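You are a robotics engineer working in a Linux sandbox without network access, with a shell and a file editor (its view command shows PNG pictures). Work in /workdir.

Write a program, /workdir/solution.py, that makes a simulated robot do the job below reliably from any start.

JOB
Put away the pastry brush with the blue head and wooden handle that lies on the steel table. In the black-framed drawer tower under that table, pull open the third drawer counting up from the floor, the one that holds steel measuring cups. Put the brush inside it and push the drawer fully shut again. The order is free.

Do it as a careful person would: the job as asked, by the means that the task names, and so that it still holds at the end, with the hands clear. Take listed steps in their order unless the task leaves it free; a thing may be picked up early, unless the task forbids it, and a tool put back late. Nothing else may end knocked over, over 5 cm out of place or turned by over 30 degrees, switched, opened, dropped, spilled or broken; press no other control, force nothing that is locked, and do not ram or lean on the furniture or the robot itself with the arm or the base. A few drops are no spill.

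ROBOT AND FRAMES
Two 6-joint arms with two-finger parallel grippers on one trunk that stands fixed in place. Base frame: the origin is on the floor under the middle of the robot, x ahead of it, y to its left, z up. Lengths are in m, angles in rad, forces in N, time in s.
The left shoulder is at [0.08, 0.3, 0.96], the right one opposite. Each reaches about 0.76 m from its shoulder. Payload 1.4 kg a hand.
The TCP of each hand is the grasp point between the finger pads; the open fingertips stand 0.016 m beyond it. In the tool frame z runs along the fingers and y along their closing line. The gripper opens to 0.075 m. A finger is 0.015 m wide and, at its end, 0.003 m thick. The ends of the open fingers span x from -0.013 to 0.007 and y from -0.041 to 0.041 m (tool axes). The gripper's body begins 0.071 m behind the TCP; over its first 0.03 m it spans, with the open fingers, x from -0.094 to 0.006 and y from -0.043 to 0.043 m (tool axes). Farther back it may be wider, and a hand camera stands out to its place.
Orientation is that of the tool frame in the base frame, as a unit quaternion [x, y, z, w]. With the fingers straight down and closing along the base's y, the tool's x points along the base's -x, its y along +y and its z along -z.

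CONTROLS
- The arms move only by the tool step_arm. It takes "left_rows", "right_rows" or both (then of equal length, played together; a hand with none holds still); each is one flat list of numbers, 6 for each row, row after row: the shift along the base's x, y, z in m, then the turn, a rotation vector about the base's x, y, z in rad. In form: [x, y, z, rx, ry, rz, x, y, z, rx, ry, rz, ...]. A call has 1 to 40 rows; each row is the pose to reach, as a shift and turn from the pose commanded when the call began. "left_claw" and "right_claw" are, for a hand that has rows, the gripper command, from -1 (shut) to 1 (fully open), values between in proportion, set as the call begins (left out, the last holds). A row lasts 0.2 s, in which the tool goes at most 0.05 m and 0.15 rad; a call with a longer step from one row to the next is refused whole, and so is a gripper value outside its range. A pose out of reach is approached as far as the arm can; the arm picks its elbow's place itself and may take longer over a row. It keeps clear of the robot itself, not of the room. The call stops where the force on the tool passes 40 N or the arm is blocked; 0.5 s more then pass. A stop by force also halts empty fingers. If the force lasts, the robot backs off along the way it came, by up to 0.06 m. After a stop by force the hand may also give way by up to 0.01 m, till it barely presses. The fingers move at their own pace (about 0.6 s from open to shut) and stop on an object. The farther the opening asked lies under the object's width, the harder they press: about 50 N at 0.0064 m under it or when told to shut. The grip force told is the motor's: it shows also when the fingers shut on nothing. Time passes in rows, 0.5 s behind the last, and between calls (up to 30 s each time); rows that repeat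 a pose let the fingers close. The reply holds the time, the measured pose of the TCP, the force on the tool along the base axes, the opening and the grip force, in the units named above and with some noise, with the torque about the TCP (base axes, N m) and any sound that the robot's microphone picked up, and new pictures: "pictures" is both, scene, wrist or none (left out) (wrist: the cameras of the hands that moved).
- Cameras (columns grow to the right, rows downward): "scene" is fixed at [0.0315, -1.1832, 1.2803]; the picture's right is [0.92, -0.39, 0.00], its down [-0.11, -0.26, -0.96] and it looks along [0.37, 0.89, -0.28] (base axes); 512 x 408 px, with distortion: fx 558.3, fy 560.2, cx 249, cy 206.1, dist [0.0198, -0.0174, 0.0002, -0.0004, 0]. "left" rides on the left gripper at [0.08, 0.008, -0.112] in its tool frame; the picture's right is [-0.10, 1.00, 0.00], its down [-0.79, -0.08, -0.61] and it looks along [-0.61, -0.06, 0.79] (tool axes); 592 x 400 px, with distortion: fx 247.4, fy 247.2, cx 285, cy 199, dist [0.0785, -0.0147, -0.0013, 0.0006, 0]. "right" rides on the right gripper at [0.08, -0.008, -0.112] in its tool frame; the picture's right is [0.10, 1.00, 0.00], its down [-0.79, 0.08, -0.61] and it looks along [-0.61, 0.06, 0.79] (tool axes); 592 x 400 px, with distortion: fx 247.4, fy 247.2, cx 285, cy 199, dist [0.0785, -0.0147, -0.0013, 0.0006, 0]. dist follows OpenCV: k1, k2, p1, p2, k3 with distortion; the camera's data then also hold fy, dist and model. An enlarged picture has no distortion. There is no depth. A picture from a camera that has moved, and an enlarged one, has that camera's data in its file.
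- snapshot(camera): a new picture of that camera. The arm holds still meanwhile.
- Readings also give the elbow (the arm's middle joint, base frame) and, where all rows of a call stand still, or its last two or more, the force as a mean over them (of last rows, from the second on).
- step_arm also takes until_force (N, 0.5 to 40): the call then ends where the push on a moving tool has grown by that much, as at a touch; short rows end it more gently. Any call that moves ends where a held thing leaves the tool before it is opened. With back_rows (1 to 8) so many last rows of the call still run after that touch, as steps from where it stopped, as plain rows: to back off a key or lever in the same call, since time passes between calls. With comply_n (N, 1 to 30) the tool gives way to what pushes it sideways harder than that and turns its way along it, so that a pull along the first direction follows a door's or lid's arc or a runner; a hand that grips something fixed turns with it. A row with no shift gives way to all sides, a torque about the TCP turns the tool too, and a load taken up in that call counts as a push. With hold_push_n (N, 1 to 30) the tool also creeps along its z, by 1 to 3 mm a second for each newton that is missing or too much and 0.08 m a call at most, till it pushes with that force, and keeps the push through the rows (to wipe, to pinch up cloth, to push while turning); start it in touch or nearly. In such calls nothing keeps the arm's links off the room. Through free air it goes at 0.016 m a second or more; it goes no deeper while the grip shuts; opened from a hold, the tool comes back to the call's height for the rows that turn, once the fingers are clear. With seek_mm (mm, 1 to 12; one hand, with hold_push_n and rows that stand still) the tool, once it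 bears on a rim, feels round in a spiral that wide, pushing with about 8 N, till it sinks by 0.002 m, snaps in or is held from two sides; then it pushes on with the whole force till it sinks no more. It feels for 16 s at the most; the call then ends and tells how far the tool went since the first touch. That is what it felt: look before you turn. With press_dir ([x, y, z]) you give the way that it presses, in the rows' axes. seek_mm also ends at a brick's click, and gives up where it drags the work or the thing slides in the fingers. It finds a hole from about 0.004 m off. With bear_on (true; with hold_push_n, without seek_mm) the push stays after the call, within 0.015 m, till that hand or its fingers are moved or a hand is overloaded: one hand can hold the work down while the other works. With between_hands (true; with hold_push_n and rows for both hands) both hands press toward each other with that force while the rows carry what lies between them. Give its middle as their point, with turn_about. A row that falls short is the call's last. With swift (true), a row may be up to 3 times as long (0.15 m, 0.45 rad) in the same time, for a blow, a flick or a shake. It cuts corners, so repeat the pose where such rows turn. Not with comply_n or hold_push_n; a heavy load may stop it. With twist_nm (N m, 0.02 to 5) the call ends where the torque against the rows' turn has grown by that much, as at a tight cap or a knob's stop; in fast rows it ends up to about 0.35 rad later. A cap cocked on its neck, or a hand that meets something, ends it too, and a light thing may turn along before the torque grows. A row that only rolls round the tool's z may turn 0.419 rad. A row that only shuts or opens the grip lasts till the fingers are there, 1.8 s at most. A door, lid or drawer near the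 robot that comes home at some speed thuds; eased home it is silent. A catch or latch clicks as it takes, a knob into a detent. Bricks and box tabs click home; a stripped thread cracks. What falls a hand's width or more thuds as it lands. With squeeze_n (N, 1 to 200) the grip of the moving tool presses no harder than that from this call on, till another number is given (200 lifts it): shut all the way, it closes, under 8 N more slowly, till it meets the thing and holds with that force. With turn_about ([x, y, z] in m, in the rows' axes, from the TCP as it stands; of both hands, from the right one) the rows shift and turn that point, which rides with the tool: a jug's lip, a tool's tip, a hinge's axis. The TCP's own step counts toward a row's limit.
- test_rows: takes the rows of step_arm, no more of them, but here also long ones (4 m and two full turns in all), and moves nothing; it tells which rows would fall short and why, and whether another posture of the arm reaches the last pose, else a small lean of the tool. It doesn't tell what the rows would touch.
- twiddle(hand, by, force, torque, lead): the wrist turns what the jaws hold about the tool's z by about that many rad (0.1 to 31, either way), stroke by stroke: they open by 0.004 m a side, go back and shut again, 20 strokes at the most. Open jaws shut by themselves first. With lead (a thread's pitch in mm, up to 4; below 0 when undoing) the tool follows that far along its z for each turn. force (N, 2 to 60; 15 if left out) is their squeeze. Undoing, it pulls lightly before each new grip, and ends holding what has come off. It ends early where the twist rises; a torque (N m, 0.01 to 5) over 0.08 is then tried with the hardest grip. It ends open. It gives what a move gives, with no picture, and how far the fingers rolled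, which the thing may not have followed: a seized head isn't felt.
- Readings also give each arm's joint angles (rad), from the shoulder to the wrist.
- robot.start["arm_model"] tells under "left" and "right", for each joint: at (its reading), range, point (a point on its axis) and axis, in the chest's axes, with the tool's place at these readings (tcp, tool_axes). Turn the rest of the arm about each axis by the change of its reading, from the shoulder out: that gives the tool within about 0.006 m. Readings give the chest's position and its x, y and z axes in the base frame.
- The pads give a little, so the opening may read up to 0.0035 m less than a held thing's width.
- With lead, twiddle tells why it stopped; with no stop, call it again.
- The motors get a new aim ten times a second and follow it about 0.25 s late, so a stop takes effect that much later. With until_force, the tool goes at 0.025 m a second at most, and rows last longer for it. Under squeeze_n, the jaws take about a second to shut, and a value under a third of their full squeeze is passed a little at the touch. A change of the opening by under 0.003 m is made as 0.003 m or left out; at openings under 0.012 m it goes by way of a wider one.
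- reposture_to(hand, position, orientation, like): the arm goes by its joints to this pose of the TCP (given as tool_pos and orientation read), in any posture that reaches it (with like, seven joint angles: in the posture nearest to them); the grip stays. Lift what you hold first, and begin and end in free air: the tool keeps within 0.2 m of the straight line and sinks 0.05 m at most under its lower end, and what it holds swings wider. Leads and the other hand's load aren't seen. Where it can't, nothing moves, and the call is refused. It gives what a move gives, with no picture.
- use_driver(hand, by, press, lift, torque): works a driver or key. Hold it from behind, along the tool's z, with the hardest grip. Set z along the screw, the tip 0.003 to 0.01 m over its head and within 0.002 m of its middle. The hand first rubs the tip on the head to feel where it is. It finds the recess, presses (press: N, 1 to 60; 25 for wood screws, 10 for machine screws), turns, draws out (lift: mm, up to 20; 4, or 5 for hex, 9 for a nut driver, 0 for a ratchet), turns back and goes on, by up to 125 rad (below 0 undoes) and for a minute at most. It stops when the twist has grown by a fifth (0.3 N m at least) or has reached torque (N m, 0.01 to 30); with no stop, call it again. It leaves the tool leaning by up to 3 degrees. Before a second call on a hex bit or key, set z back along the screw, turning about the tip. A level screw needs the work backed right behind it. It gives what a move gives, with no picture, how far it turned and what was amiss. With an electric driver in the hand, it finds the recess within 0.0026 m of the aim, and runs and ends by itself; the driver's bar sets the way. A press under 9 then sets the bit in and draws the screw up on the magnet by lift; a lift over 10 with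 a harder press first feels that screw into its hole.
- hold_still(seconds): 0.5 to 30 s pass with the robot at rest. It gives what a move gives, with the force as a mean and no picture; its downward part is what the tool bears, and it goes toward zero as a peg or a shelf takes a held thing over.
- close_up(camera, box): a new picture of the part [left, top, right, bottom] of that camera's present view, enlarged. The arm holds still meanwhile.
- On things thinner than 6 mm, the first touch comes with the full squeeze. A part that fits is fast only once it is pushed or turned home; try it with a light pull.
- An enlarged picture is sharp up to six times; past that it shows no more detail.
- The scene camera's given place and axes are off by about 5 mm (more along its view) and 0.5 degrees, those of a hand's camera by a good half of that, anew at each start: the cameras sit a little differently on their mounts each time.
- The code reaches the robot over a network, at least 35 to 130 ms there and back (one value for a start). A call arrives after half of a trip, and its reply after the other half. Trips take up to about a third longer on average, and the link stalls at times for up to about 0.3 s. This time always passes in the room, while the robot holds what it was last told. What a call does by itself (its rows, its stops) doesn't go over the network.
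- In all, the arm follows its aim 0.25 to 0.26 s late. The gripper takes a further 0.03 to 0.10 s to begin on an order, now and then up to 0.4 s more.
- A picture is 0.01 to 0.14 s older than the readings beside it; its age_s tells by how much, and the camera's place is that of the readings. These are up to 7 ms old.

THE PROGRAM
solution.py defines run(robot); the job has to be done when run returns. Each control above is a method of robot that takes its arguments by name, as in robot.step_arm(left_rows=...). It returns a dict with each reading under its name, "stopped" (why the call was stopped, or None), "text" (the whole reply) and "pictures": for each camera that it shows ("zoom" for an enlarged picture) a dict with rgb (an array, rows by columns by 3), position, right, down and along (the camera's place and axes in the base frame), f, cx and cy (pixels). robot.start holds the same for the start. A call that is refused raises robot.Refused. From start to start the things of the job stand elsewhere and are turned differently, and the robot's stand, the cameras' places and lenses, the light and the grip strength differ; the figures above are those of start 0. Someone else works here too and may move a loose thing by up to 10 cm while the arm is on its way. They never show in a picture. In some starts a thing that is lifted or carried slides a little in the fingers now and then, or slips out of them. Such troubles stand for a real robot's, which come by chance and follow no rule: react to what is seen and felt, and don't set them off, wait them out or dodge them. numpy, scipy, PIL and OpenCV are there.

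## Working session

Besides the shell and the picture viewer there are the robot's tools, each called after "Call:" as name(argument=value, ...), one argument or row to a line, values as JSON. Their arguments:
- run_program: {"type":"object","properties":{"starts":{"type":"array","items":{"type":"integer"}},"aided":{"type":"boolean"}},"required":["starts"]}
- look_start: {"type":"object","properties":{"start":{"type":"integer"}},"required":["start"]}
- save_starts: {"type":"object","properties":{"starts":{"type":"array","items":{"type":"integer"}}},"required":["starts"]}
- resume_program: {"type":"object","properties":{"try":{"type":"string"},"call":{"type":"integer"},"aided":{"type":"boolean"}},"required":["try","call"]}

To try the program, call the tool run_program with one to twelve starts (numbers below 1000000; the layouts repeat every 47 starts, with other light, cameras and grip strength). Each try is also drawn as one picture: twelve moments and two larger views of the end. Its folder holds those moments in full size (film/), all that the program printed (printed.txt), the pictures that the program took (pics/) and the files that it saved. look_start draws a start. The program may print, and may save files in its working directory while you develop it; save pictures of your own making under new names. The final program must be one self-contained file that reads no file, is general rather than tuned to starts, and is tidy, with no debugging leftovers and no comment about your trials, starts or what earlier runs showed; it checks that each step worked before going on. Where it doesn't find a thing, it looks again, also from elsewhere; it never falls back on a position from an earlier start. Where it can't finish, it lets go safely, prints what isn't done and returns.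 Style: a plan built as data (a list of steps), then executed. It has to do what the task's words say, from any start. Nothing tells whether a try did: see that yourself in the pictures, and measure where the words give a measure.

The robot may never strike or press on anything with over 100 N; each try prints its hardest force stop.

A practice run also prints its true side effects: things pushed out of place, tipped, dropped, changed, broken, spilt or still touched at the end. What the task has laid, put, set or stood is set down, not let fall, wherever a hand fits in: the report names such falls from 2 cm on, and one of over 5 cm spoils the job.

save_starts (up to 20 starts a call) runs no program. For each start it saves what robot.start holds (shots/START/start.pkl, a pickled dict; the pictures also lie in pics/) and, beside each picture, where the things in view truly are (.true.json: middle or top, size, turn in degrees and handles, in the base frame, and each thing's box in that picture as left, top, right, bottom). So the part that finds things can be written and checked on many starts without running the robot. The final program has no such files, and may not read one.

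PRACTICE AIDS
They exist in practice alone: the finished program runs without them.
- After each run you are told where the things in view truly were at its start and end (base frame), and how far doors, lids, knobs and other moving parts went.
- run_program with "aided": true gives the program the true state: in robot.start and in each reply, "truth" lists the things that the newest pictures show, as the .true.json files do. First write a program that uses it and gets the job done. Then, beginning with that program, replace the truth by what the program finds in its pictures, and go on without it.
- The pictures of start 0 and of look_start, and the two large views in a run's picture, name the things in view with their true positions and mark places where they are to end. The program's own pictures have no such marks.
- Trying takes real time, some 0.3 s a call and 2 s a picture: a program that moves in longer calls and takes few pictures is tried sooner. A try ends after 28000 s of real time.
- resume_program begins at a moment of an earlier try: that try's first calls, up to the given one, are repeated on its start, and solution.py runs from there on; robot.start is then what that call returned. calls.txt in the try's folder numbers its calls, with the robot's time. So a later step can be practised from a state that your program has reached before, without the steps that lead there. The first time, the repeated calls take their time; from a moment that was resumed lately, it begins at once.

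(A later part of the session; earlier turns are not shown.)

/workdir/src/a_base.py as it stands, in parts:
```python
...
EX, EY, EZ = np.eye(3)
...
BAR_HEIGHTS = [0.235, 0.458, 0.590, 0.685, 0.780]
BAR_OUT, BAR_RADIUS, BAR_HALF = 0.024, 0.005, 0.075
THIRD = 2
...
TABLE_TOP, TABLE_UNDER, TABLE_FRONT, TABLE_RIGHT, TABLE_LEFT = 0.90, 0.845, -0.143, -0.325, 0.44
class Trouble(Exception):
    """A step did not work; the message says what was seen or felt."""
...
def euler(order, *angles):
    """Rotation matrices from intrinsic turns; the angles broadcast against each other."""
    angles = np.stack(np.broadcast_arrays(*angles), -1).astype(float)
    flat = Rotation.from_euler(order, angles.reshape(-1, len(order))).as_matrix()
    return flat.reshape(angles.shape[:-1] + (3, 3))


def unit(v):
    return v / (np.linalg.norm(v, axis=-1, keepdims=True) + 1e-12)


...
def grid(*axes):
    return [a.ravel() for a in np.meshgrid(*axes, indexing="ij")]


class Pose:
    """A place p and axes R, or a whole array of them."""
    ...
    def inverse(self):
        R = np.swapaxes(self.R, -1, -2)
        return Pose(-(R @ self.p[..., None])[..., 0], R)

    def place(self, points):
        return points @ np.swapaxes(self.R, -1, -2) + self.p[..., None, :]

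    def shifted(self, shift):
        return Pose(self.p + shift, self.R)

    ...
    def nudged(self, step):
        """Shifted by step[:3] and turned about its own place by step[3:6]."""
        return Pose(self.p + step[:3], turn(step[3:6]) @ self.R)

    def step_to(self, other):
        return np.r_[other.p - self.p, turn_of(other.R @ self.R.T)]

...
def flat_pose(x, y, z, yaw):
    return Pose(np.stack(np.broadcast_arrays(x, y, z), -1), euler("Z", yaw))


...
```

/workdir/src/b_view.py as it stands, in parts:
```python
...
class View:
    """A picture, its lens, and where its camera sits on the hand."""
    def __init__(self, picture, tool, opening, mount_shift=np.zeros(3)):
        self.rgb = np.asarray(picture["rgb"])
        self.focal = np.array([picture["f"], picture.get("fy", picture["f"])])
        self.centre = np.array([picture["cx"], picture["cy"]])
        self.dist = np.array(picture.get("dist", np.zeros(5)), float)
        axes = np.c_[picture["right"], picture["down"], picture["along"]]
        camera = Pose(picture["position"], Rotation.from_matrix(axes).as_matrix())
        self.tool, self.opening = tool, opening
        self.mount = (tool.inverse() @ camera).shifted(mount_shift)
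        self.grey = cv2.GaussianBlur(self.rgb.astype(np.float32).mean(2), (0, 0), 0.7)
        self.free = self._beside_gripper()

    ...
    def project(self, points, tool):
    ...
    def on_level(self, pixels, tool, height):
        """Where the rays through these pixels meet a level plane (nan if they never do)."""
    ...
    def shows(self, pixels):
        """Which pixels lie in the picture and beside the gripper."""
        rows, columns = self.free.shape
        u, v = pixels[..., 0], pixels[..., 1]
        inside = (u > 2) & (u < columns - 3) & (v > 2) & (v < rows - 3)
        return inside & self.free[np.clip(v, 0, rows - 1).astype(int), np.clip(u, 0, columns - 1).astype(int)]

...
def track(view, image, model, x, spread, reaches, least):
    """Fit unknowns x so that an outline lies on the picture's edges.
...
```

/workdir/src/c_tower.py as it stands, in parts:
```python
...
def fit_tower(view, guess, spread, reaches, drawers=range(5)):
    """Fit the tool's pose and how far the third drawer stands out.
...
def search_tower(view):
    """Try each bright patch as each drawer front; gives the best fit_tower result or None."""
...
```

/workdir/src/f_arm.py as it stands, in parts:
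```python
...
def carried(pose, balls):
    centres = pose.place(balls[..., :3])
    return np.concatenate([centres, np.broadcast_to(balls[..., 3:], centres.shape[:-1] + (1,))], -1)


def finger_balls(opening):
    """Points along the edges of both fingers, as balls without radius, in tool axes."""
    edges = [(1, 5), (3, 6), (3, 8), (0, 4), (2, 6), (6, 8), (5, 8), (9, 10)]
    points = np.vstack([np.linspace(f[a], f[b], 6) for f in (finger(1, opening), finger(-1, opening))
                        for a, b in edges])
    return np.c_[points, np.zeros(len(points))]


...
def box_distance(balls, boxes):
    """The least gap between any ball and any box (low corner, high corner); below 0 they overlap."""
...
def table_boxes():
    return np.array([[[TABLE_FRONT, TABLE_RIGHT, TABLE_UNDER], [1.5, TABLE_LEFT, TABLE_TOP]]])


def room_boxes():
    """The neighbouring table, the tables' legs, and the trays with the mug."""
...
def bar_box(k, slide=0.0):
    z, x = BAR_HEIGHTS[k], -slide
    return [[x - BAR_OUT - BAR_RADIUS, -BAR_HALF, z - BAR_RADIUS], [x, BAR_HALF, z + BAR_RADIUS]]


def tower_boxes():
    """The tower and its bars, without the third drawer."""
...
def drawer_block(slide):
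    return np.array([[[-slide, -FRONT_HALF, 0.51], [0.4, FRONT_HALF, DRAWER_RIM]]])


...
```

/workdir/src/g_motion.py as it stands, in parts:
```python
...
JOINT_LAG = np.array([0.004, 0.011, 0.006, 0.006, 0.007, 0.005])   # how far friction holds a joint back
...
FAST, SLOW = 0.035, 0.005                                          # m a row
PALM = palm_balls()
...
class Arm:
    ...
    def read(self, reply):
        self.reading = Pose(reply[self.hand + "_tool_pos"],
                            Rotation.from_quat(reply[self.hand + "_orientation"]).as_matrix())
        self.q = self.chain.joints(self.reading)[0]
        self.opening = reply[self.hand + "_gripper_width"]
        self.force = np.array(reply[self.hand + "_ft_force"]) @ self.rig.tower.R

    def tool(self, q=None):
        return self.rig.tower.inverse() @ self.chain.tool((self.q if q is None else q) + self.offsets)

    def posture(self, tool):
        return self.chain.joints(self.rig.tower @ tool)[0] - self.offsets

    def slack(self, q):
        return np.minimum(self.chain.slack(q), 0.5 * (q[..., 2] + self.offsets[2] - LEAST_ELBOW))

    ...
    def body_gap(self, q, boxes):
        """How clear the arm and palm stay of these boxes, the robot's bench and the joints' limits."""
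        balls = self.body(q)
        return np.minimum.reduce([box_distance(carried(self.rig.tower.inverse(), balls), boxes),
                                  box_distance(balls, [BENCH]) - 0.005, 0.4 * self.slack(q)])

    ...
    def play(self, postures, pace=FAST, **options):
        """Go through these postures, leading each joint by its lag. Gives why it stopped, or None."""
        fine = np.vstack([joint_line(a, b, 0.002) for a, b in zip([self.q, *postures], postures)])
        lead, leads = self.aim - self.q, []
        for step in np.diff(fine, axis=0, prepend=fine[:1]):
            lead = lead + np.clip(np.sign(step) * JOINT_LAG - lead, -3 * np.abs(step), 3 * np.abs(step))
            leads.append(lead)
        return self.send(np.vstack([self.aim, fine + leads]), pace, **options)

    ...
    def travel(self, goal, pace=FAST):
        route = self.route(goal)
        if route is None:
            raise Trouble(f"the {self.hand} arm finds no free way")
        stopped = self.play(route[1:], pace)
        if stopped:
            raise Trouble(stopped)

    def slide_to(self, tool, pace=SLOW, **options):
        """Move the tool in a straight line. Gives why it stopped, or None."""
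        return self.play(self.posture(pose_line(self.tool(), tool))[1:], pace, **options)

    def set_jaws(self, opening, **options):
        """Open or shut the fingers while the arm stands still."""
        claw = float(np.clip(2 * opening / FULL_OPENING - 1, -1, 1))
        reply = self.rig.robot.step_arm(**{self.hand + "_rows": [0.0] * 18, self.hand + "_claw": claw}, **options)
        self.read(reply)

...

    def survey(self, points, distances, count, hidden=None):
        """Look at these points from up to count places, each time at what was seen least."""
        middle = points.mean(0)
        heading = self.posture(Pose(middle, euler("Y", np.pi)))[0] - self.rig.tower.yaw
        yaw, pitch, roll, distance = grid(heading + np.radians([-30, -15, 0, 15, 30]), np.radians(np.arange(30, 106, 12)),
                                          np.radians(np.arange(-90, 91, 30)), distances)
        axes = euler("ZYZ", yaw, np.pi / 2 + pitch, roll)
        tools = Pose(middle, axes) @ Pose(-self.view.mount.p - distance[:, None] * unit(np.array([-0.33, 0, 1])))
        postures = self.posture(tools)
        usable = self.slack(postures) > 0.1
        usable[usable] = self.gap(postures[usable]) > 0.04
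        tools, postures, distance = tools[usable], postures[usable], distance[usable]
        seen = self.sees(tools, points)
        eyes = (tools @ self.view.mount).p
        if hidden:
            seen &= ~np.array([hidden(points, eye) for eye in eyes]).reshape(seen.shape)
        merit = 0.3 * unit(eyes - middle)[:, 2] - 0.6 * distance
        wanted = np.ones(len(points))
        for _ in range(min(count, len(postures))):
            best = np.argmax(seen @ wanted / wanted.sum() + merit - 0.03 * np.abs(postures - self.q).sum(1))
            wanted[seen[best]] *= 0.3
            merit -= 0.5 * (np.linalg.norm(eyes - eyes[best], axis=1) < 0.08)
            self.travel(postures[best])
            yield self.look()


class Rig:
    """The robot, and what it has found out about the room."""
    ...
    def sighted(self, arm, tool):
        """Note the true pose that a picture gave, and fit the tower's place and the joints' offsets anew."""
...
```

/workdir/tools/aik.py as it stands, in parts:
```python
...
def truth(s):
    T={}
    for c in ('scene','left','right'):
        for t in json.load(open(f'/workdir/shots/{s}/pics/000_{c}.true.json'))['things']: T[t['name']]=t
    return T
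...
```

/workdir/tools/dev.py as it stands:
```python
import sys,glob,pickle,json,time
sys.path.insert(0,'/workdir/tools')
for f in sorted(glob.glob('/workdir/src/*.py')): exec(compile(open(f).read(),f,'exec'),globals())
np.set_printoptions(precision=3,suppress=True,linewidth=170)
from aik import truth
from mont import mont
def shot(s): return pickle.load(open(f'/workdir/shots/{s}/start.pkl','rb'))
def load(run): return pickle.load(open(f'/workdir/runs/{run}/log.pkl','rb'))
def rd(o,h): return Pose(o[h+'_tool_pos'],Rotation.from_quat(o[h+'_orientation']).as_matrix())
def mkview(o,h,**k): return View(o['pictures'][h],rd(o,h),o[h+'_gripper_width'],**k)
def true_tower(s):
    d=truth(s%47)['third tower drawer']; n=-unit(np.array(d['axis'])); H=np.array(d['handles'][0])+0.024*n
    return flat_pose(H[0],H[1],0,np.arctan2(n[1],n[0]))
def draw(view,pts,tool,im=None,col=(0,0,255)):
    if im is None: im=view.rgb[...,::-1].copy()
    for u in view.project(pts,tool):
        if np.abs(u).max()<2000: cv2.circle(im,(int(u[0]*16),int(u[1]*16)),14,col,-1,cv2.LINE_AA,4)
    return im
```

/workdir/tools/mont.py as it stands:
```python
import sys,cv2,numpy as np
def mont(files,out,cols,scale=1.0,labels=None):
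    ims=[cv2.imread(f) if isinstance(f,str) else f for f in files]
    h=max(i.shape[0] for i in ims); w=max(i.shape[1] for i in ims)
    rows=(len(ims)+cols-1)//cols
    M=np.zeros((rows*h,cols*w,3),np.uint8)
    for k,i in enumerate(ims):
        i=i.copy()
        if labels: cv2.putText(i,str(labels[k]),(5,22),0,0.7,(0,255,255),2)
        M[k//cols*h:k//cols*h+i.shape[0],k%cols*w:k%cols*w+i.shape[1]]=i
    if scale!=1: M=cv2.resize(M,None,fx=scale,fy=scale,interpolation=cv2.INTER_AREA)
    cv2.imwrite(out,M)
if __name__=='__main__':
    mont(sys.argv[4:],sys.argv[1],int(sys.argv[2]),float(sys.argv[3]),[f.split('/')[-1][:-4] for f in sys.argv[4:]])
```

View /workdir/view/a.png

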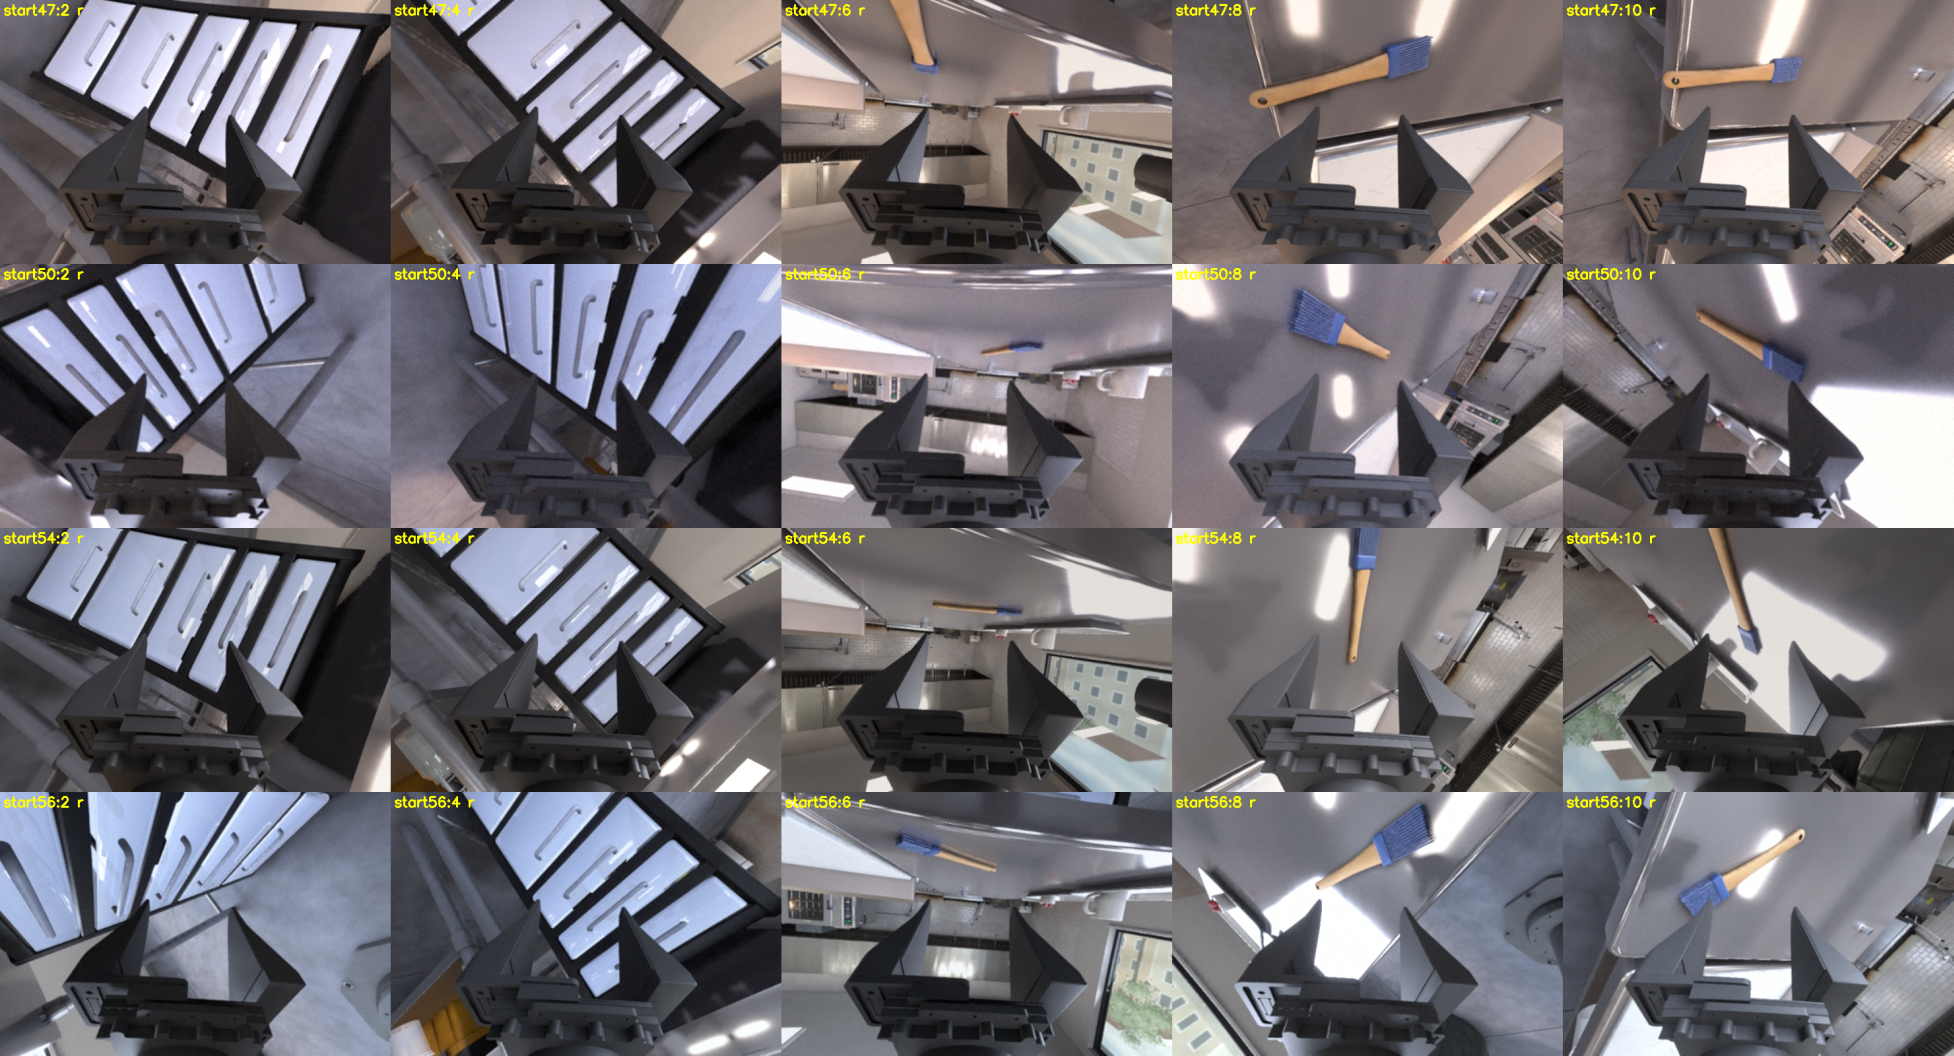

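```bash
cd /workdir; cat >> tools/dev.py <<'E'
class Fake:
    def __init__(s,start): s.start=start
def notes(run): return pickle.load(open(f'/workdir/runs/{run}/notes.pkl','rb'))
def calibrated(run,upto=None):
    """replays the tower sightings of a run"""
    L=load(run); rig=Rig(Fake(L[0][2]))
    for a in rig.arms:
        f=search_tower(a.view)
        if f: rig.sighted(a,f[0])
    for n in notes(run):
        if n['tag']=='tower':
            a=at(rig,L,n['i'],n['hand']); f=fit_tower(a.view,a.tool(),[0.015]*3+[0.04]*3+[1e-4],(14,10,8,6,4,3,2))
            if f[3]>0.6: rig.sighted(a,f[0])
    return rig,L
def at(rig,L,i,hand):
    a=[a for a in rig.arms if a.hand==hand][0]; a.read(L[i][2]); a.view=View(L[i][2]['pictures'][hand],a.reading,a.opening); return a
def true_brush(s):
    b=truth(s%47)['pastry brush']; return true_tower(s).inverse()@flat_pose(*b['centre'][:2],0.9,np.radians(b['yaw']))
E
cat > tools/t_rect.py <<'E'
from dev import *
ims=[]
for s in (47,50,54,56):
    rig,L=calibrated(f'009_start{s}'); print(rig.tower.p,true_tower(s).p,rig.tower.yaw,np.degrees(rig.arms[1].offsets))
    for a,q,p,d in rig.sightings: e=a.tool(q).step_to(p); print('   ',e[:3]*1000,np.degrees(e[3:]),d[[0,3]])
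    for i in (8,10):
        a=at(rig,L,i,'right'); B=true_brush(s)
        y,x=np.mgrid[0.04:-0.04:-0.00025,-0.125:0.125:0.00025]
        uv=a.view.project(B.place(np.c_[x.ravel(),y.ravel(),0*x.ravel()+0.007]),a.tool()).reshape(x.shape+(2,)).astype(np.float32)
        im=cv2.remap(a.view.rgb[...,::-1],uv[...,0],uv[...,1],cv2.INTER_CUBIC)
        for k in range(-12,13): cv2.line(im,(500+40*k,0),(500+40*k,10+10*(k%5==0)),(0,255,0),1)
        cv2.line(im,(0,160),(30,160),(0,255,0),1); cv2.line(im,(970,160),(1000,160),(0,255,0),1)
        ims.append(im)
mont(ims,'/workdir/view/a.png',2,1.0)
E
cd tools; python t_rect.py
```

```text
[0.616 0.087 0.   ] [0.623 0.086 0.   ] 4.4829152952414325e-05 [0.045 0.273 0.179 2.58  0.498 0.219]
    [-6.031 -3.357  2.027] [-0.028  0.06  -0.004] [0.01  0.017]
    [ 1.216 11.082  3.916] [-0.056 -0.276 -0.654] [0.013 0.021]
    [ 1.476 -1.822  2.608] [-0.419  0.111  0.164] [0.005 0.011]
    [-0.269  1.645  0.269] [-0.323  0.233 -0.134] [0.006 0.011]
[ 0.624 -0.114  0.   ] [ 0.623 -0.114  0.   ] 0.016853967706923125 [ 0.489 -0.175  0.159 -0.278  0.756 -2.174]
    [ -2.008 -18.104   2.155] [ 0.026  1.257 -0.072] [0.014 0.022]
    [0.749 2.593 0.556] [-0.165  0.006 -0.454] [0.01  0.017]
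    [-1.631 -3.448 -0.78 ] [-0.087 -0.044 -0.306] [0.006 0.011]
    [0.921 1.853 0.285] [-0.127 -0.162  0.352] [0.004 0.009]
[0.627 0.093 0.   ] [0.623 0.086 0.   ] 0.02234597887062408 [ 0.358 -0.524  0.461 -0.698  0.86   0.356]
    [ 1.012 -7.861 -1.104] [ 0.932 -0.024  0.094] [0.01  0.017]
    [ 9.953 11.794  2.282] [-0.491 -0.631 -0.305] [0.013 0.021]
    [ 0.261 -2.691  1.762] [-0.192  0.073  0.391] [0.006 0.011]
    [-2.161  4.017  0.612] [-0.054 -0.027 -0.399] [0.006 0.011]
[0.669 0.042 0.   ] [0.673 0.036 0.   ] -0.0026092892405920414 [-0.159  0.422 -0.404  1.672 -0.665 -1.933]
    [-7.073 -2.142 -0.392] [ 0.038 -0.508  0.022] [0.012 0.019]
    [-3.849 13.26   2.793] [-0.072 -0.436 -1.051] [0.013 0.021]
    [ 2.333 -1.087  1.907] [0.011 0.19  0.021] [0.004 0.009]
    [-1.52   1.199 -1.221] [-0.641  0.12   0.076] [0.005 0.011]
```

View /workdir/view/a.png

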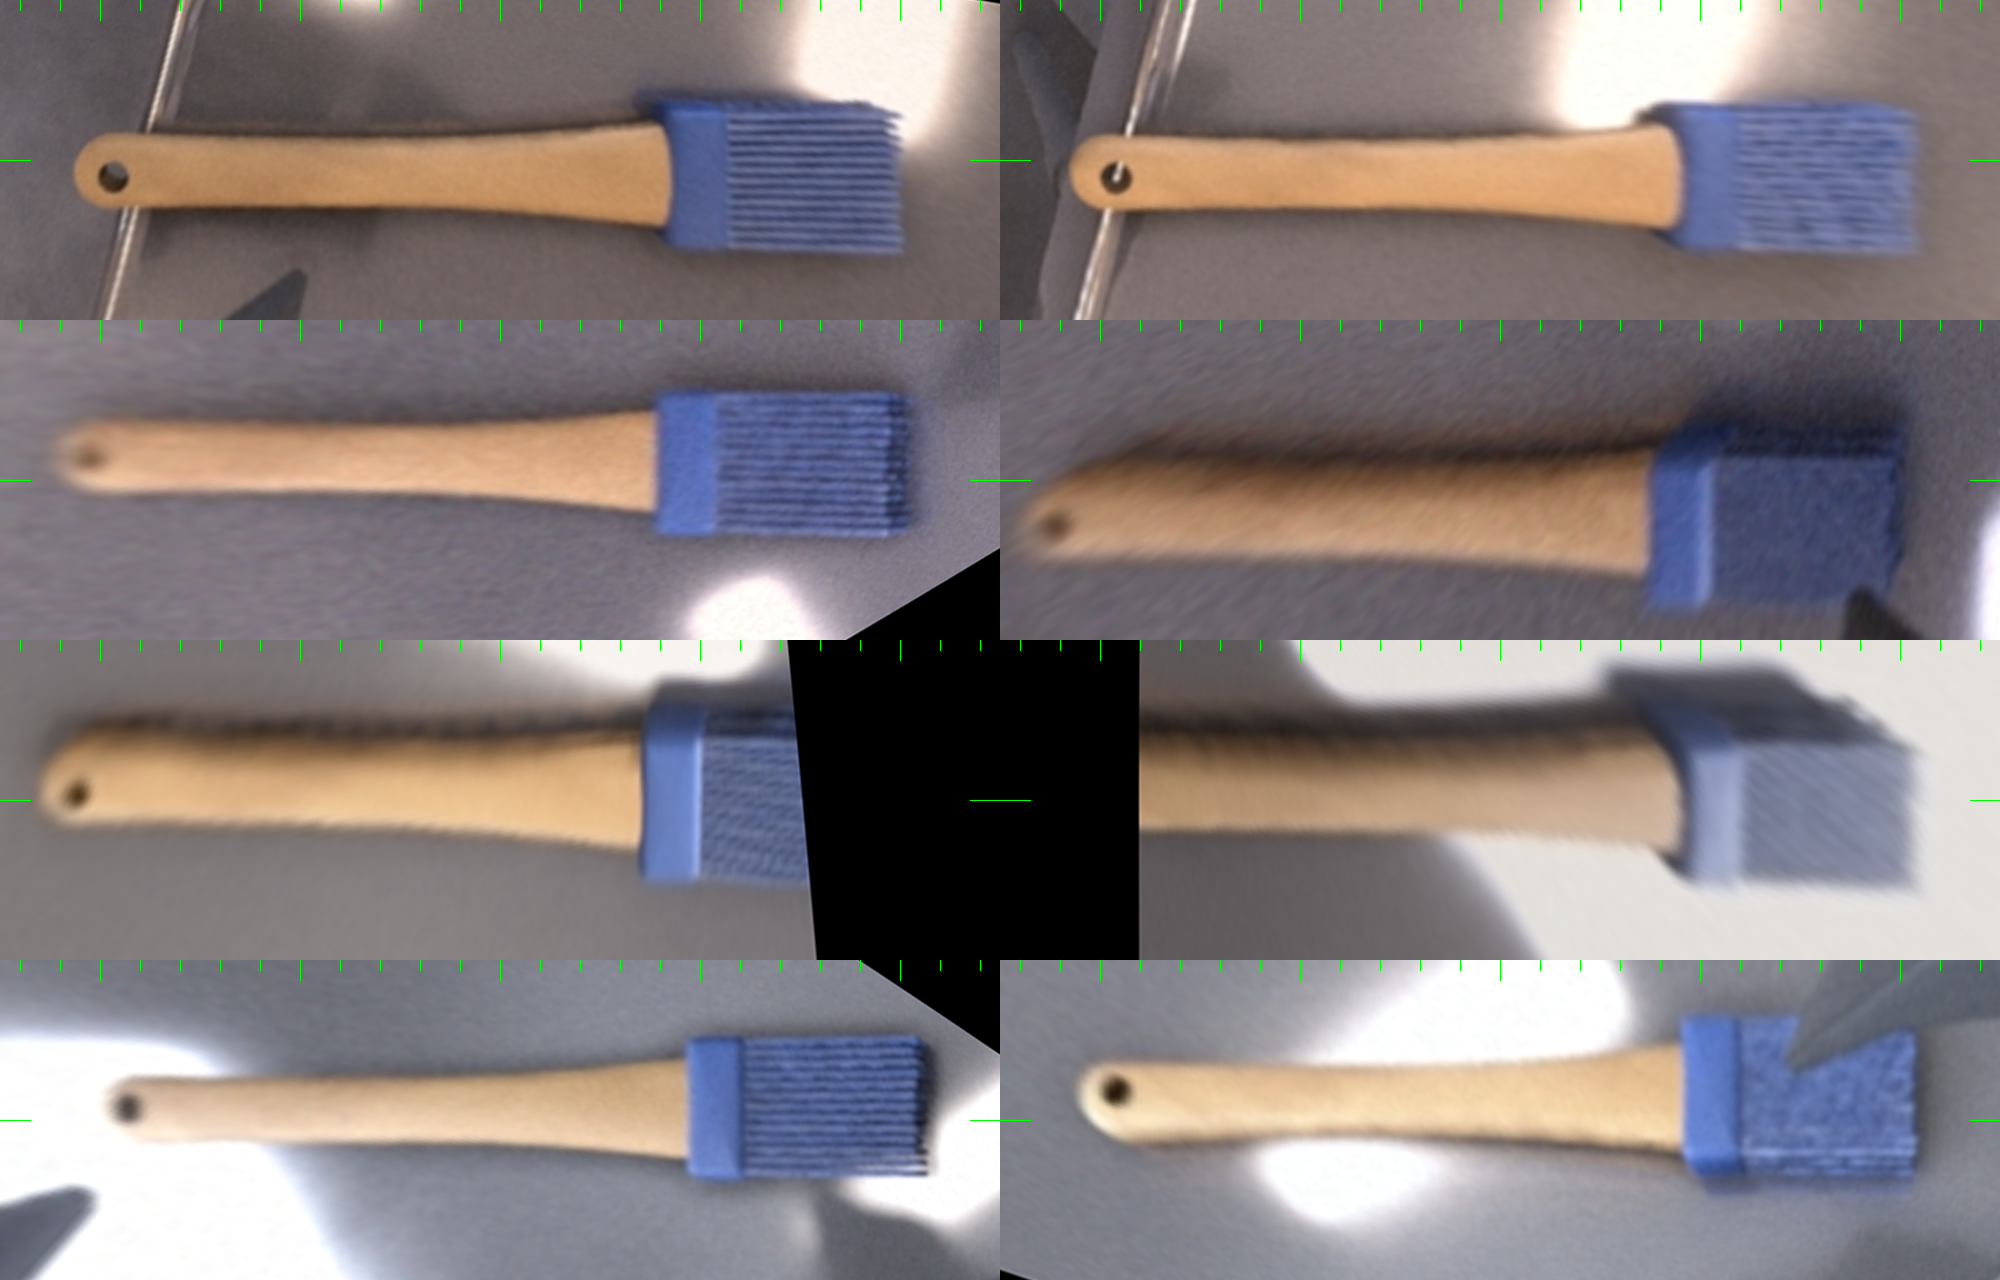

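```bash
cd /workdir; cat > src/d_brush.py <<'E'

# ---------------------------------------------------------------- the brush
# Its own frame lies under its middle, x toward the head.

BRUSH_END, FERRULE, HEAD_HALF, BRUSH_HEIGHT = 0.103, 0.044, 0.018, 0.011
HANDLE_PROFILE = ([-0.095, -0.04, -0.01, 0.015, FERRULE], [0.0087, 0.0083, 0.0087, 0.010, 0.0125])


def brush_half_width(x):
    return np.where(x > FERRULE, HEAD_HALF, np.interp(x, *HANDLE_PROFILE))


def brush_balls():
    x = np.linspace(-0.095, 0.088, 13)
    return np.c_[x, 0 * x, 0 * x + BRUSH_HEIGHT / 2, brush_half_width(x + 0.01)]


def brush_outline(eye):
    """The brush's silhouette from the eye; outward is where the picture turns from warm to blue."""
    rows = []   # x, y, direction out of the brush, half height, edge radius, 1 for wood and -1 for blue
    for side in (1, -1):
        rows += [(x, side * brush_half_width(x), 0, side, 0.0045, 0.003, 1) for x in np.linspace(-0.092, 0.036, 17)]
        rows += [(x, side * HEAD_HALF, 0, side, 0.005, 0.0015, -1) for x in np.linspace(0.05, 0.096, 8)]
    rows += [(BRUSH_END, y, 1, 0, 0.0045, 0.001, -1) for y in np.linspace(-0.012, 0.012, 6)]
    rows += [(-0.0943 - 0.0087 * np.cos(a), 0.0087 * np.sin(a), -np.cos(a), np.sin(a), 0.0045, 0.003, 1)
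             for a in np.linspace(-0.8, 0.8, 5)]
    x, y, out_x, out_y, half, radius, colour = np.array(rows, float).T
    middle, out = np.c_[x, y, 0 * x + BRUSH_HEIGHT / 2], np.c_[out_x, out_y, 0 * x]
    along = np.cross(EZ, out)
    normal = unit(np.cross(along, middle - eye))
    normal *= np.sign(np.sum(normal * out, 1))[:, None]
    points = middle + np.outer((half - radius) * np.sign(normal[:, 2]), EZ) + radius[:, None] * (normal - out)
    joint = np.array([[FERRULE, y, 0.0103] for y in np.linspace(-0.007, 0.007, 5)])
    return (np.vstack([points, joint]), np.vstack([along, np.tile(EY, (5, 1))]),
            np.vstack([normal * colour[:, None], np.tile(EX, (5, 1))]))


def brush_match(view, tool, poses):
    """For each pose, how much warmer the handle and how much bluer the head look than what is beside them."""
    scores = []
    for stations, inside, beside, colour in ((np.linspace(-0.09, 0.035, 12), 0.003, 0.026, 1),
                                             (np.linspace(0.052, 0.094, 6), 0.009, 0.036, -1)):
        means = []
        for across in (inside, beside):
            x, y = grid(stations, [-across, across])
            pixels = view.project(poses.place(np.c_[x, y, 0 * x + 0.008]), tool)
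            shown = view.shows(pixels)
            tint = map_coordinates(view.tint, [pixels[..., 1], pixels[..., 0]], order=0, mode="nearest")
            means.append(np.sum(np.clip(tint, -0.5, 0.5) * shown, -1) / np.maximum(shown.sum(-1), len(x) / 3))
        scores.append(colour * (means[0] - means[1]))
    return np.sqrt(np.maximum(scores[0], 0) * np.maximum(scores[1], 0))


def fit_brush(view, tool, guess, spread, reaches):
    """The brush's pose refined on the picture's colour edges, the points that fit and their share."""
    outline = brush_outline((guess.inverse() @ tool @ view.mount).p)
    x, expected, fits = track(view, view.warmth, lambda x: (guess.nudged(x).inverse() @ tool, outline, True),
                              np.zeros(6), spread, reaches, 7)
    return guess.nudged(x), fits.sum(), fits.sum() / max(expected.sum(), 1)


def search_brush(view, tool, level, area):
    """The pose of the brush lying at this level within an area (low and high corner), or None."""
    blue = cv2.morphologyEx(((view.tint < -0.17) & view.free).astype(np.uint8), cv2.MORPH_OPEN, np.ones((3, 3)))
    _, _, sizes, middles = cv2.connectedComponentsWithStats(blue)
    if len(middles) < 2:
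        return None
    heads = view.on_level(middles[1:], tool, level + 0.008)
    near = np.all((heads[:, :2] > area[0] - 0.1) & (heads[:, :2] < area[1] + 0.1), 1)
    dx, dy, yaw = grid(np.linspace(-0.018, 0.018, 7), np.linspace(-0.018, 0.018, 7), np.radians(np.arange(0, 360, 4)))
    best, best_score = None, 0.15
    for k in np.flatnonzero(near)[np.argsort(-sizes[1:][near, cv2.CC_STAT_AREA])][:6]:
        poses = flat_pose(heads[k, 0] + dx, heads[k, 1] + dy, level, yaw) @ Pose(-0.073 * EX)
        scores = brush_match(view, tool, poses)
        scores[np.any((poses.p[:, :2] < area[0]) | (poses.p[:, :2] > area[1]), 1)] = 0
        if scores.max() > best_score:
            best, best_score = poses[np.argmax(scores)], scores.max()
    if best is None:
        return None
    pose, count, share = fit_brush(view, tool, best, [0.02, 0.02, 0.005, 0.012, 0.012, 0.2], (14, 10, 7, 5, 3, 2))
    return pose if count > 20 and share > 0.55 else None
E
python - <<'E'
b=open('/workdir/src/b_view.py').read()
b=b.replace('''        self.grey = cv2.GaussianBlur(self.rgb.astype(np.float32).mean(2), (0, 0), 0.7)
''','''        smooth = cv2.GaussianBlur(self.rgb.astype(np.float32), (0, 0), 0.7)
        self.grey, self.warmth = smooth.mean(2), smooth[..., 0] - smooth[..., 2]
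        self.tint = cv2.GaussianBlur(self.warmth / (self.grey + 20), (0, 0), 1.0)
        self.tint -= np.median(self.tint)
''')
open('/workdir/src/b_view.py','w').write(b)
g=open('/workdir/src/g_motion.py').read()
g=g.replace("merit = 0.3 * unit(eyes - middle)[:, 2] - 0.6 * distance","merit = steep * unit(eyes - middle)[:, 2] - 0.6 * distance").replace("def survey(self, points, distances, count, hidden=None)","def survey(self, points, distances, count, hidden=None, steep=0.3)")
open('/workdir/src/g_motion.py','w').write(g)
E
cat > tools/t_brush.py <<'E'
from dev import *
AREA=np.array([[-0.2,-0.5],[0.45,0.3]])
ims=[];lab=[]
for run in sys.argv[1:]:
    s=int(run.split('start')[1]); rig,L=calibrated(run); B=true_brush(s)
    for n in notes(run):
        if n['tag']=='tower': continue
        a=at(rig,L,n['i'],n['hand']); t0=time.time(); p=search_brush(a.view,a.tool(),TABLE_TOP,AREA); im=a.view.rgb[...,::-1].copy()
        if p is None: print(run,n['i'],n['tag'],'none',brush_match(a.view,a.tool(),B[None]))
        else:
            f=fit_brush(a.view,a.tool(),p,[1e-4]*6,(2,)); e=B.step_to(p)
            print(run,n['i'],n['tag'],np.round(e[:3]*1000,1),np.round(np.degrees(e[3:]),1),'n %d %.2f'%f[1:],'m %.2f'%brush_match(a.view,a.tool(),p[None])[0],'%.2fs'%(time.time()-t0))
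            draw(a.view,p.place(brush_outline((p.inverse()@a.tool()@a.view.mount).p)[0]),a.tool(),im,(0,255,0))
        ims.append(im[:270]); lab.append(f'{s}:{n["i"]}')
mont(ims,'/workdir/view/a.png',3 if len(ims)<=18 else 4,1.0 if len(ims)<=18 else 0.8,lab)
E
cd tools; python t_brush.py 009_start47 009_start50 009_start54 009_start56
```

```text
009_start47 6 far [12.3 -0.5 -1.9] [ 0.3 -0.9 -0. ] n 59 1.00 m 0.37 0.23s
009_start47 8 near [-2.1 -5.2 -1.6] [ 0.5  0.6 -0.7] n 66 1.00 m 0.47 0.08s
009_start47 10 near [-2.6 -4.9 -0.2] [ 0.4 -0.4 -0.1] n 66 1.00 m 0.46 0.15s
009_start50 6 far [ 61.4 -10.3  -3.9] [-0.   0.9  1.7] n 54 0.82 m 0.19 0.09s
009_start50 8 near [ 1.9 -7.1 -2.1] [-0.2 -0.4 -0.7] n 65 0.98 m 0.46 0.09s
009_start50 10 near [10.6  5.5 -0.7] [-1.  -0.9 -1.9] n 57 0.92 m 0.38 0.09s
009_start54 6 far [ 18.6 -30.   -3.3] [ -0.2   0.8 -12.9] n 44 0.67 m 0.00 0.09s
009_start54 8 near [ 2.  -8.1 -0.8] [-1.1  0.4 -2.2] n 54 0.98 m 0.39 0.09s
009_start54 10 near [ 9.1 14.7 -9.9] [0.5 0.8 0. ] n 56 0.92 m 0.26 0.09s
009_start56 6 far [32.2 -7.3 -5. ] [ 0.6 -0.5  2.4] n 63 0.95 m 0.19 0.15s
009_start56 8 near [ 4.3  0.1 -6.4] [ 0.1 -0.1  0.2] n 61 0.92 m 0.41 0.09s
009_start56 10 near [ 6.2 -5.1 -2.6] [ 1.6 -0.5  1.6] n 58 1.00 m 0.40 0.15s
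```

View /workdir/view/a.png

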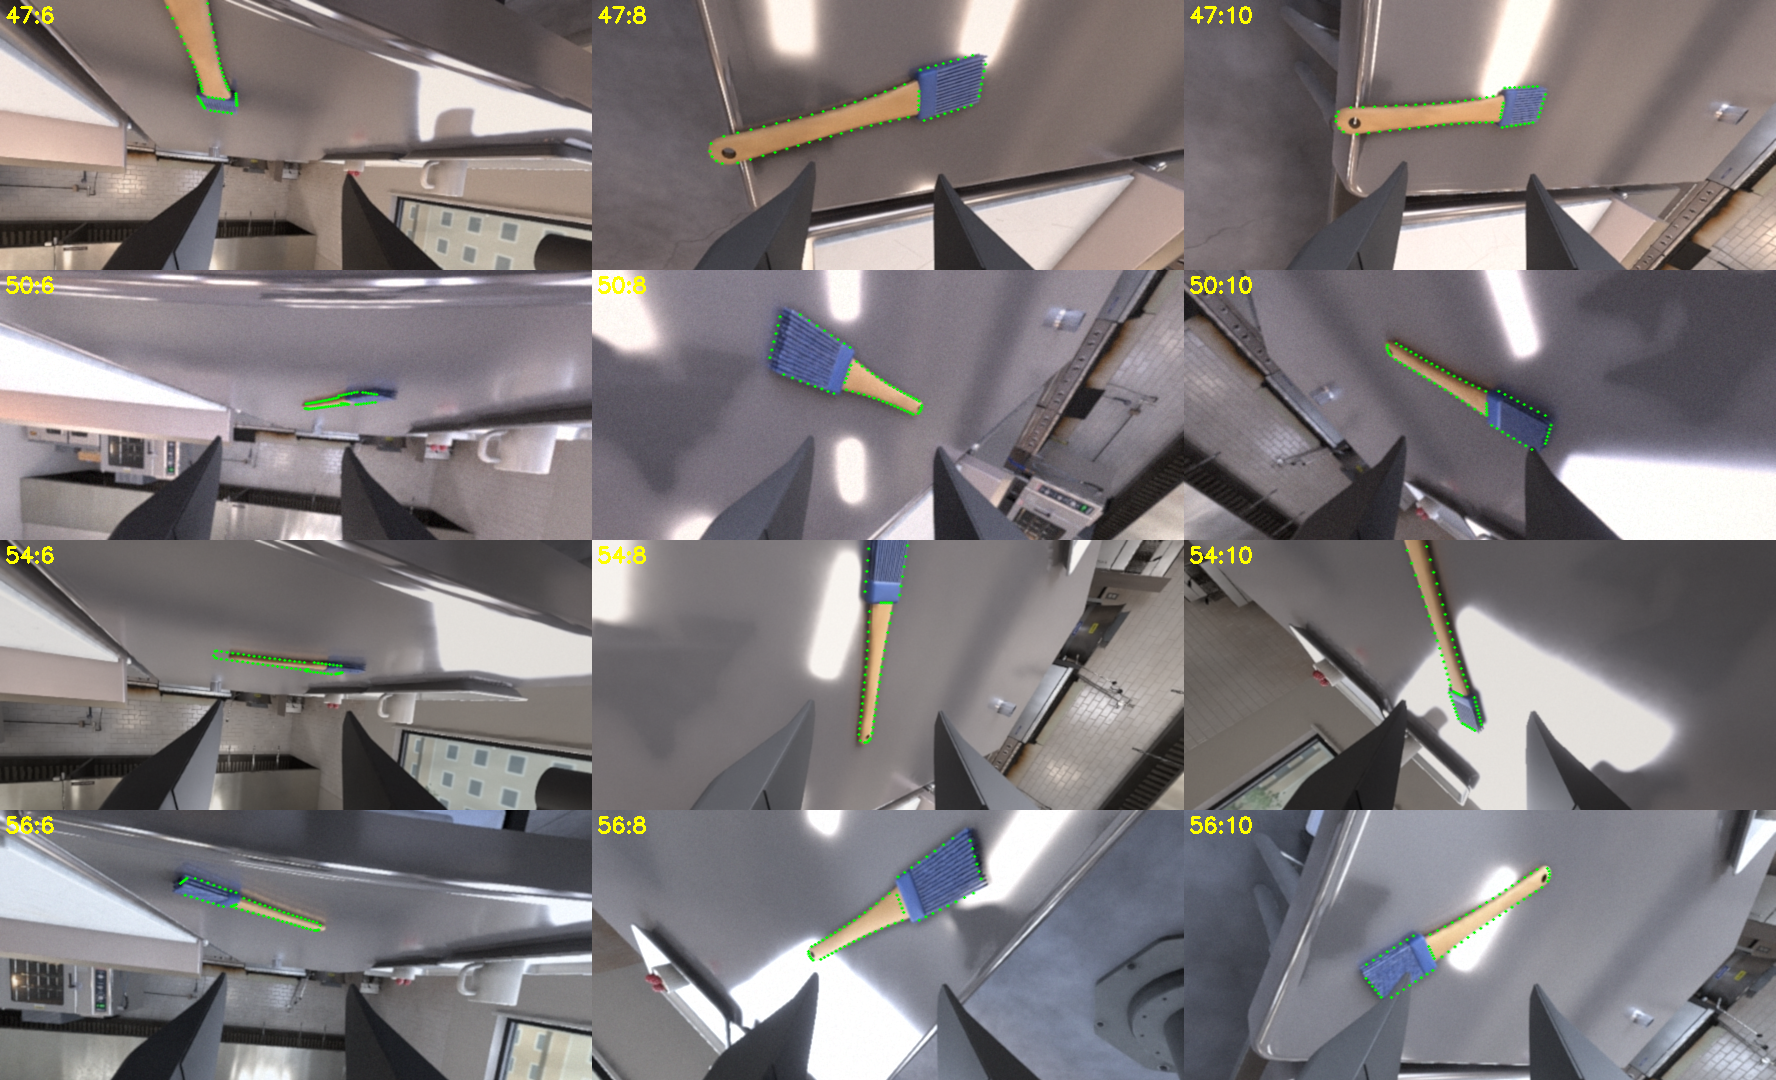

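```bash
cd /workdir; python - <<'E'
g=open('/workdir/src/g_motion.py').read()
g=g.replace('''            lead = lead + np.clip(np.sign(step) * JOINT_LAG - lead, -3 * np.abs(step), 3 * np.abs(step))
''','''            lead = lead + np.sign(step) * np.clip(JOINT_LAG - np.sign(step) * lead, 0, 3 * np.abs(step))
''')
g=g.replace('''    def set_jaws(self''','''    def settle(self, tool, within=0.0015):
        """Go to a pose in free air and correct what the joints' friction leaves over."""
        for _ in range(4):
            stopped = self.slide_to(tool, 2 * SLOW)
            if stopped:
                raise Trouble(stopped)
            if np.linalg.norm(self.tool().p - tool.p) < within:
                return

    def set_jaws(self''')
open('/workdir/src/g_motion.py','w').write(g)
E
cat > src/h_drawer.py <<'E'

# ---------------------------------------------------------------- working the drawer

PULL = 0.26
BAR_OPENING = 0.032
BAR_IN_TOOL, TIPS_IN_TOOL = np.array([-0.002, 0, 0.005]), np.array([0, 0, 0.018])
BAR_SPOTS = np.array([[-BAR_OUT, y, BAR_HEIGHTS[THIRD]] for y in (-0.04, 0, 0.04)])
FRONT_SPOTS = np.array([[0, y, z] for y in (-0.115, 0.115) for z in (0.565, 0.59)])


class Stroke:
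    """An arm's way along the drawer's travel. The hand pitches down as it comes out from under the table."""

    def __init__(self, arm, spot, contact, facing, skew, pitches):
        self.arm, self.spot, self.contact = arm, spot, contact
        self.facing, self.skew, self.pitches = facing, skew, pitches

    def tool(self, slide):
        pitch = self.pitches[0] + (self.pitches[1] - self.pitches[0]) * np.clip(slide / PULL, 0, 1)
        axes = euler("YZ", pitch, self.skew) @ np.c_[EY, EZ, EX] @ euler("Z", np.pi * self.facing)
        return Pose(self.spot - np.multiply.outer(slide, EX), axes) @ Pose(-self.contact)

    def slide(self):
        """How far out the drawer is, if the hand is at its spot."""
        return self.spot[0] - (self.arm.tool() @ Pose(self.contact)).p[0]


def plan_stroke(rig, spots, contact, opening, farthest):
    """The stroke that keeps clearest of the table, the tower, the bench and the joints' limits."""
    pitches = np.radians(np.arange(10, 76, 5))
    stages = [(0, 0.06)] + [(slide, 0) for slide in np.linspace(0, farthest, 7)] + [(farthest, 0.03)]
    slides, backs = np.array(stages).T
    fixed = np.vstack([table_boxes(), room_boxes(), tower_boxes()])
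    first, last = grid(np.arange(len(pitches)), np.arange(len(pitches)))
    profiles = np.rint(first[:, None] + np.outer(last - first, np.minimum(slides / PULL, 1))).astype(int)
    fingers = finger_balls(opening)
    fingers = fingers[fingers[:, 2] < -0.008]
    best, best_score = None, 0.008
    for arm in rig.arms:
        for spot, facing, skew in ((p, f, s) for p in spots for f in (0, 1) for s in np.radians(np.arange(-45, 46, 9))):
            level = Stroke(arm, spot, contact, facing, skew, (pitches[:, None], pitches[:, None]))
            tools = level.tool(slides) @ Pose(-np.outer(backs, EZ))
            q = arm.posture(tools)
            if (arm.slack(q) > 0.03).any(0).all():
                with_drawer = tools.shifted(np.outer(slides, EX))
                gaps = np.minimum.reduce([
                    arm.body_gap(q, fixed), box_distance(carried(tools, fingers), fixed) + 0.012,
                    box_distance(carried(with_drawer, PALM), [bar_box(THIRD), *drawer_block(0)]) + 0.012,
                    box_distance(carried(with_drawer, fingers), drawer_block(0)) + 0.028])
                least = np.minimum(gaps[profiles, np.arange(len(stages))].min(1), 0.04)
                scores = least - 0.01 * pitches[first] - 0.004 * np.abs(pitches[last] - pitches[first]) - 0.01 * abs(skew)
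                k = np.argmax(scores)
                if scores[k] > best_score - 0.015:
                    best_score, best = scores[k] + 0.015, Stroke(arm, spot, contact, facing, skew, pitches[[first[k], last[k]]])
                    best.least = least[k]; best.gaps = gaps[profiles[k], np.arange(len(stages))]
    if best is None:
        raise Trouble("neither arm can follow the drawer's travel")
    return best
E
cat > tools/t_stroke.py <<'E'
from dev import *
TW=[(0.623,0.086,0),(0.673,0.086,0),(0.723,0.086,0),(0.673,0.036,0),(0.623,0.036,0),(0.623,0.136,0),(0.623,-0.014,0),(0.623,-0.114,0),(0.673,-0.064,0),(0.723,-0.014,0),(0.573,0.036,0),(0.784,-0.238,-np.pi/4)]
rig=Rig(Fake(shot(0)))
for tw in TW:
    rig.tower=flat_pose(tw[0],tw[1],0,tw[2])
    for nm,a in (('pull',(BAR_SPOTS,BAR_IN_TOOL,BAR_OPENING,PULL)),('push',(FRONT_SPOTS,TIPS_IN_TOOL,0,PULL))):
        t0=time.time()
        try: s=plan_stroke(rig,*a); print(tw[:2],nm,s.arm.hand,s.spot[1:],'f',s.facing,'skew %.0f'%np.degrees(s.skew),np.degrees(s.pitches),np.round(s.gaps*1000),'%.1fs'%(time.time()-t0))
        except Trouble as e: print(tw[:2],nm,e)
E
cd tools; python t_stroke.py
```

```text
(0.623, 0.086) pull left [0.04 0.59] f 0 skew 0 [25. 65.] [57. 39. 52. 49. 46. 43. 38. 35. 36.] 1.6s
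(0.623, 0.086) push left [0.115 0.59 ] f 0 skew 0 [20. 65.] [53. 38. 49. 46. 44. 40. 37. 36. 47.] 2.0s
(0.673, 0.086) pull left [0.04 0.59] f 0 skew 0 [30. 55.] [62. 36. 52. 49. 49. 46. 43. 41. 48.] 1.1s
(0.673, 0.086) push left [0.115 0.59 ] f 1 skew 0 [20. 55.] [57. 38. 51. 49. 44. 42. 40. 39. 47.] 1.4s
(0.723, 0.086) pull left [0.04 0.59] f 1 skew 0 [35. 40.] [42. 34. 52. 52. 49. 49. 49. 49. 40.] 0.6s
(0.723, 0.086) push left [0.115 0.59 ] f 1 skew 0 [25. 45.] [62. 34. 49. 49. 46. 44. 44. 42. 58.] 0.6s
(0.673, 0.036) pull left [0.04 0.59] f 0 skew -18 [30. 55.] [63. 34. 49. 46. 46. 43. 40. 38. 36.] 1.1s
(0.673, 0.036) push left [0.115 0.59 ] f 1 skew 0 [20. 55.] [55. 37. 51. 49. 44. 42. 40. 39. 51.] 1.2s
(0.623, 0.036) pull left [0.04 0.59] f 0 skew 0 [30. 65.] [62. 37. 52. 49. 43. 41. 38. 35. 39.] 0.9s
(0.623, 0.036) push left [0.115 0.59 ] f 0 skew 0 [25. 65.] [61. 36. 49. 44. 42. 40. 37. 36. 52.] 1.2s
(0.623, 0.136) pull left [0.   0.59] f 0 skew 0 [25. 65.] [58. 40. 54. 49. 46. 43. 38. 35. 36.] 1.1s
(0.623, 0.136) push left [0.115 0.59 ] f 0 skew 0 [25. 65.] [64. 36. 49. 44. 42. 40. 37. 36. 43.] 1.7s
(0.623, -0.014) pull right [-0.04  0.59] f 1 skew 0 [35. 65.] [46. 34. 49. 46. 43. 41. 38. 35. 40.] 1.2s
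(0.623, -0.014) push left [0.115 0.59 ] f 0 skew 0 [25. 60.] [56. 35. 49. 46. 44. 40. 39. 37. 37.] 1.6s
(0.623, -0.114) pull right [0.   0.59] f 1 skew 0 [25. 65.] [56. 38. 51. 49. 46. 43. 38. 35. 37.] 1.4s
(0.623, -0.114) push right [-0.115  0.59 ] f 1 skew 0 [20. 65.] [37. 38. 49. 46. 44. 40. 37. 36. 45.] 1.7s
(0.673, -0.064) pull right [-0.04  0.59] f 1 skew 9 [30. 55.] [63. 36. 51. 48. 48. 45. 42. 39. 40.] 0.9s
(0.673, -0.064) push right [-0.115  0.59 ] f 0 skew 0 [20. 55.] [56. 38. 51. 49. 44. 42. 40. 39. 48.] 1.3s
(0.723, -0.014) pull right [-0.04  0.59] f 0 skew 9 [35. 35.] [43. 15. 42. 46. 46. 46. 46. 46. 39.] 0.2s
(0.723, -0.014) push right [-0.115  0.59 ] f 0 skew 0 [30. 35.] [50. 32. 49. 49. 49. 46. 46. 46. 34.] 0.7s
(0.573, 0.036) pull left [0.   0.59] f 0 skew 0 [25. 75.] [52. 31. 52. 49. 43. 38. 35. 29. 29.] 0.9s
(0.573, 0.036) push left [0.115 0.59 ] f 0 skew 0 [20. 75.] [42. 37. 49. 44. 40. 39. 36. 36. 45.] 1.3s
(0.784, -0.238) pull right [-0.04  0.59] f 0 skew 27 [25. 15.] [45.  6. 25. 24. 28. 24. 18. 17.  6.] 0.1s
(0.784, -0.238) push right [-0.115  0.59 ] f 0 skew 18 [10. 10.] [ 7. 11. 19. 23. 23. 22. 19. 16. 17.] 0.3s
```

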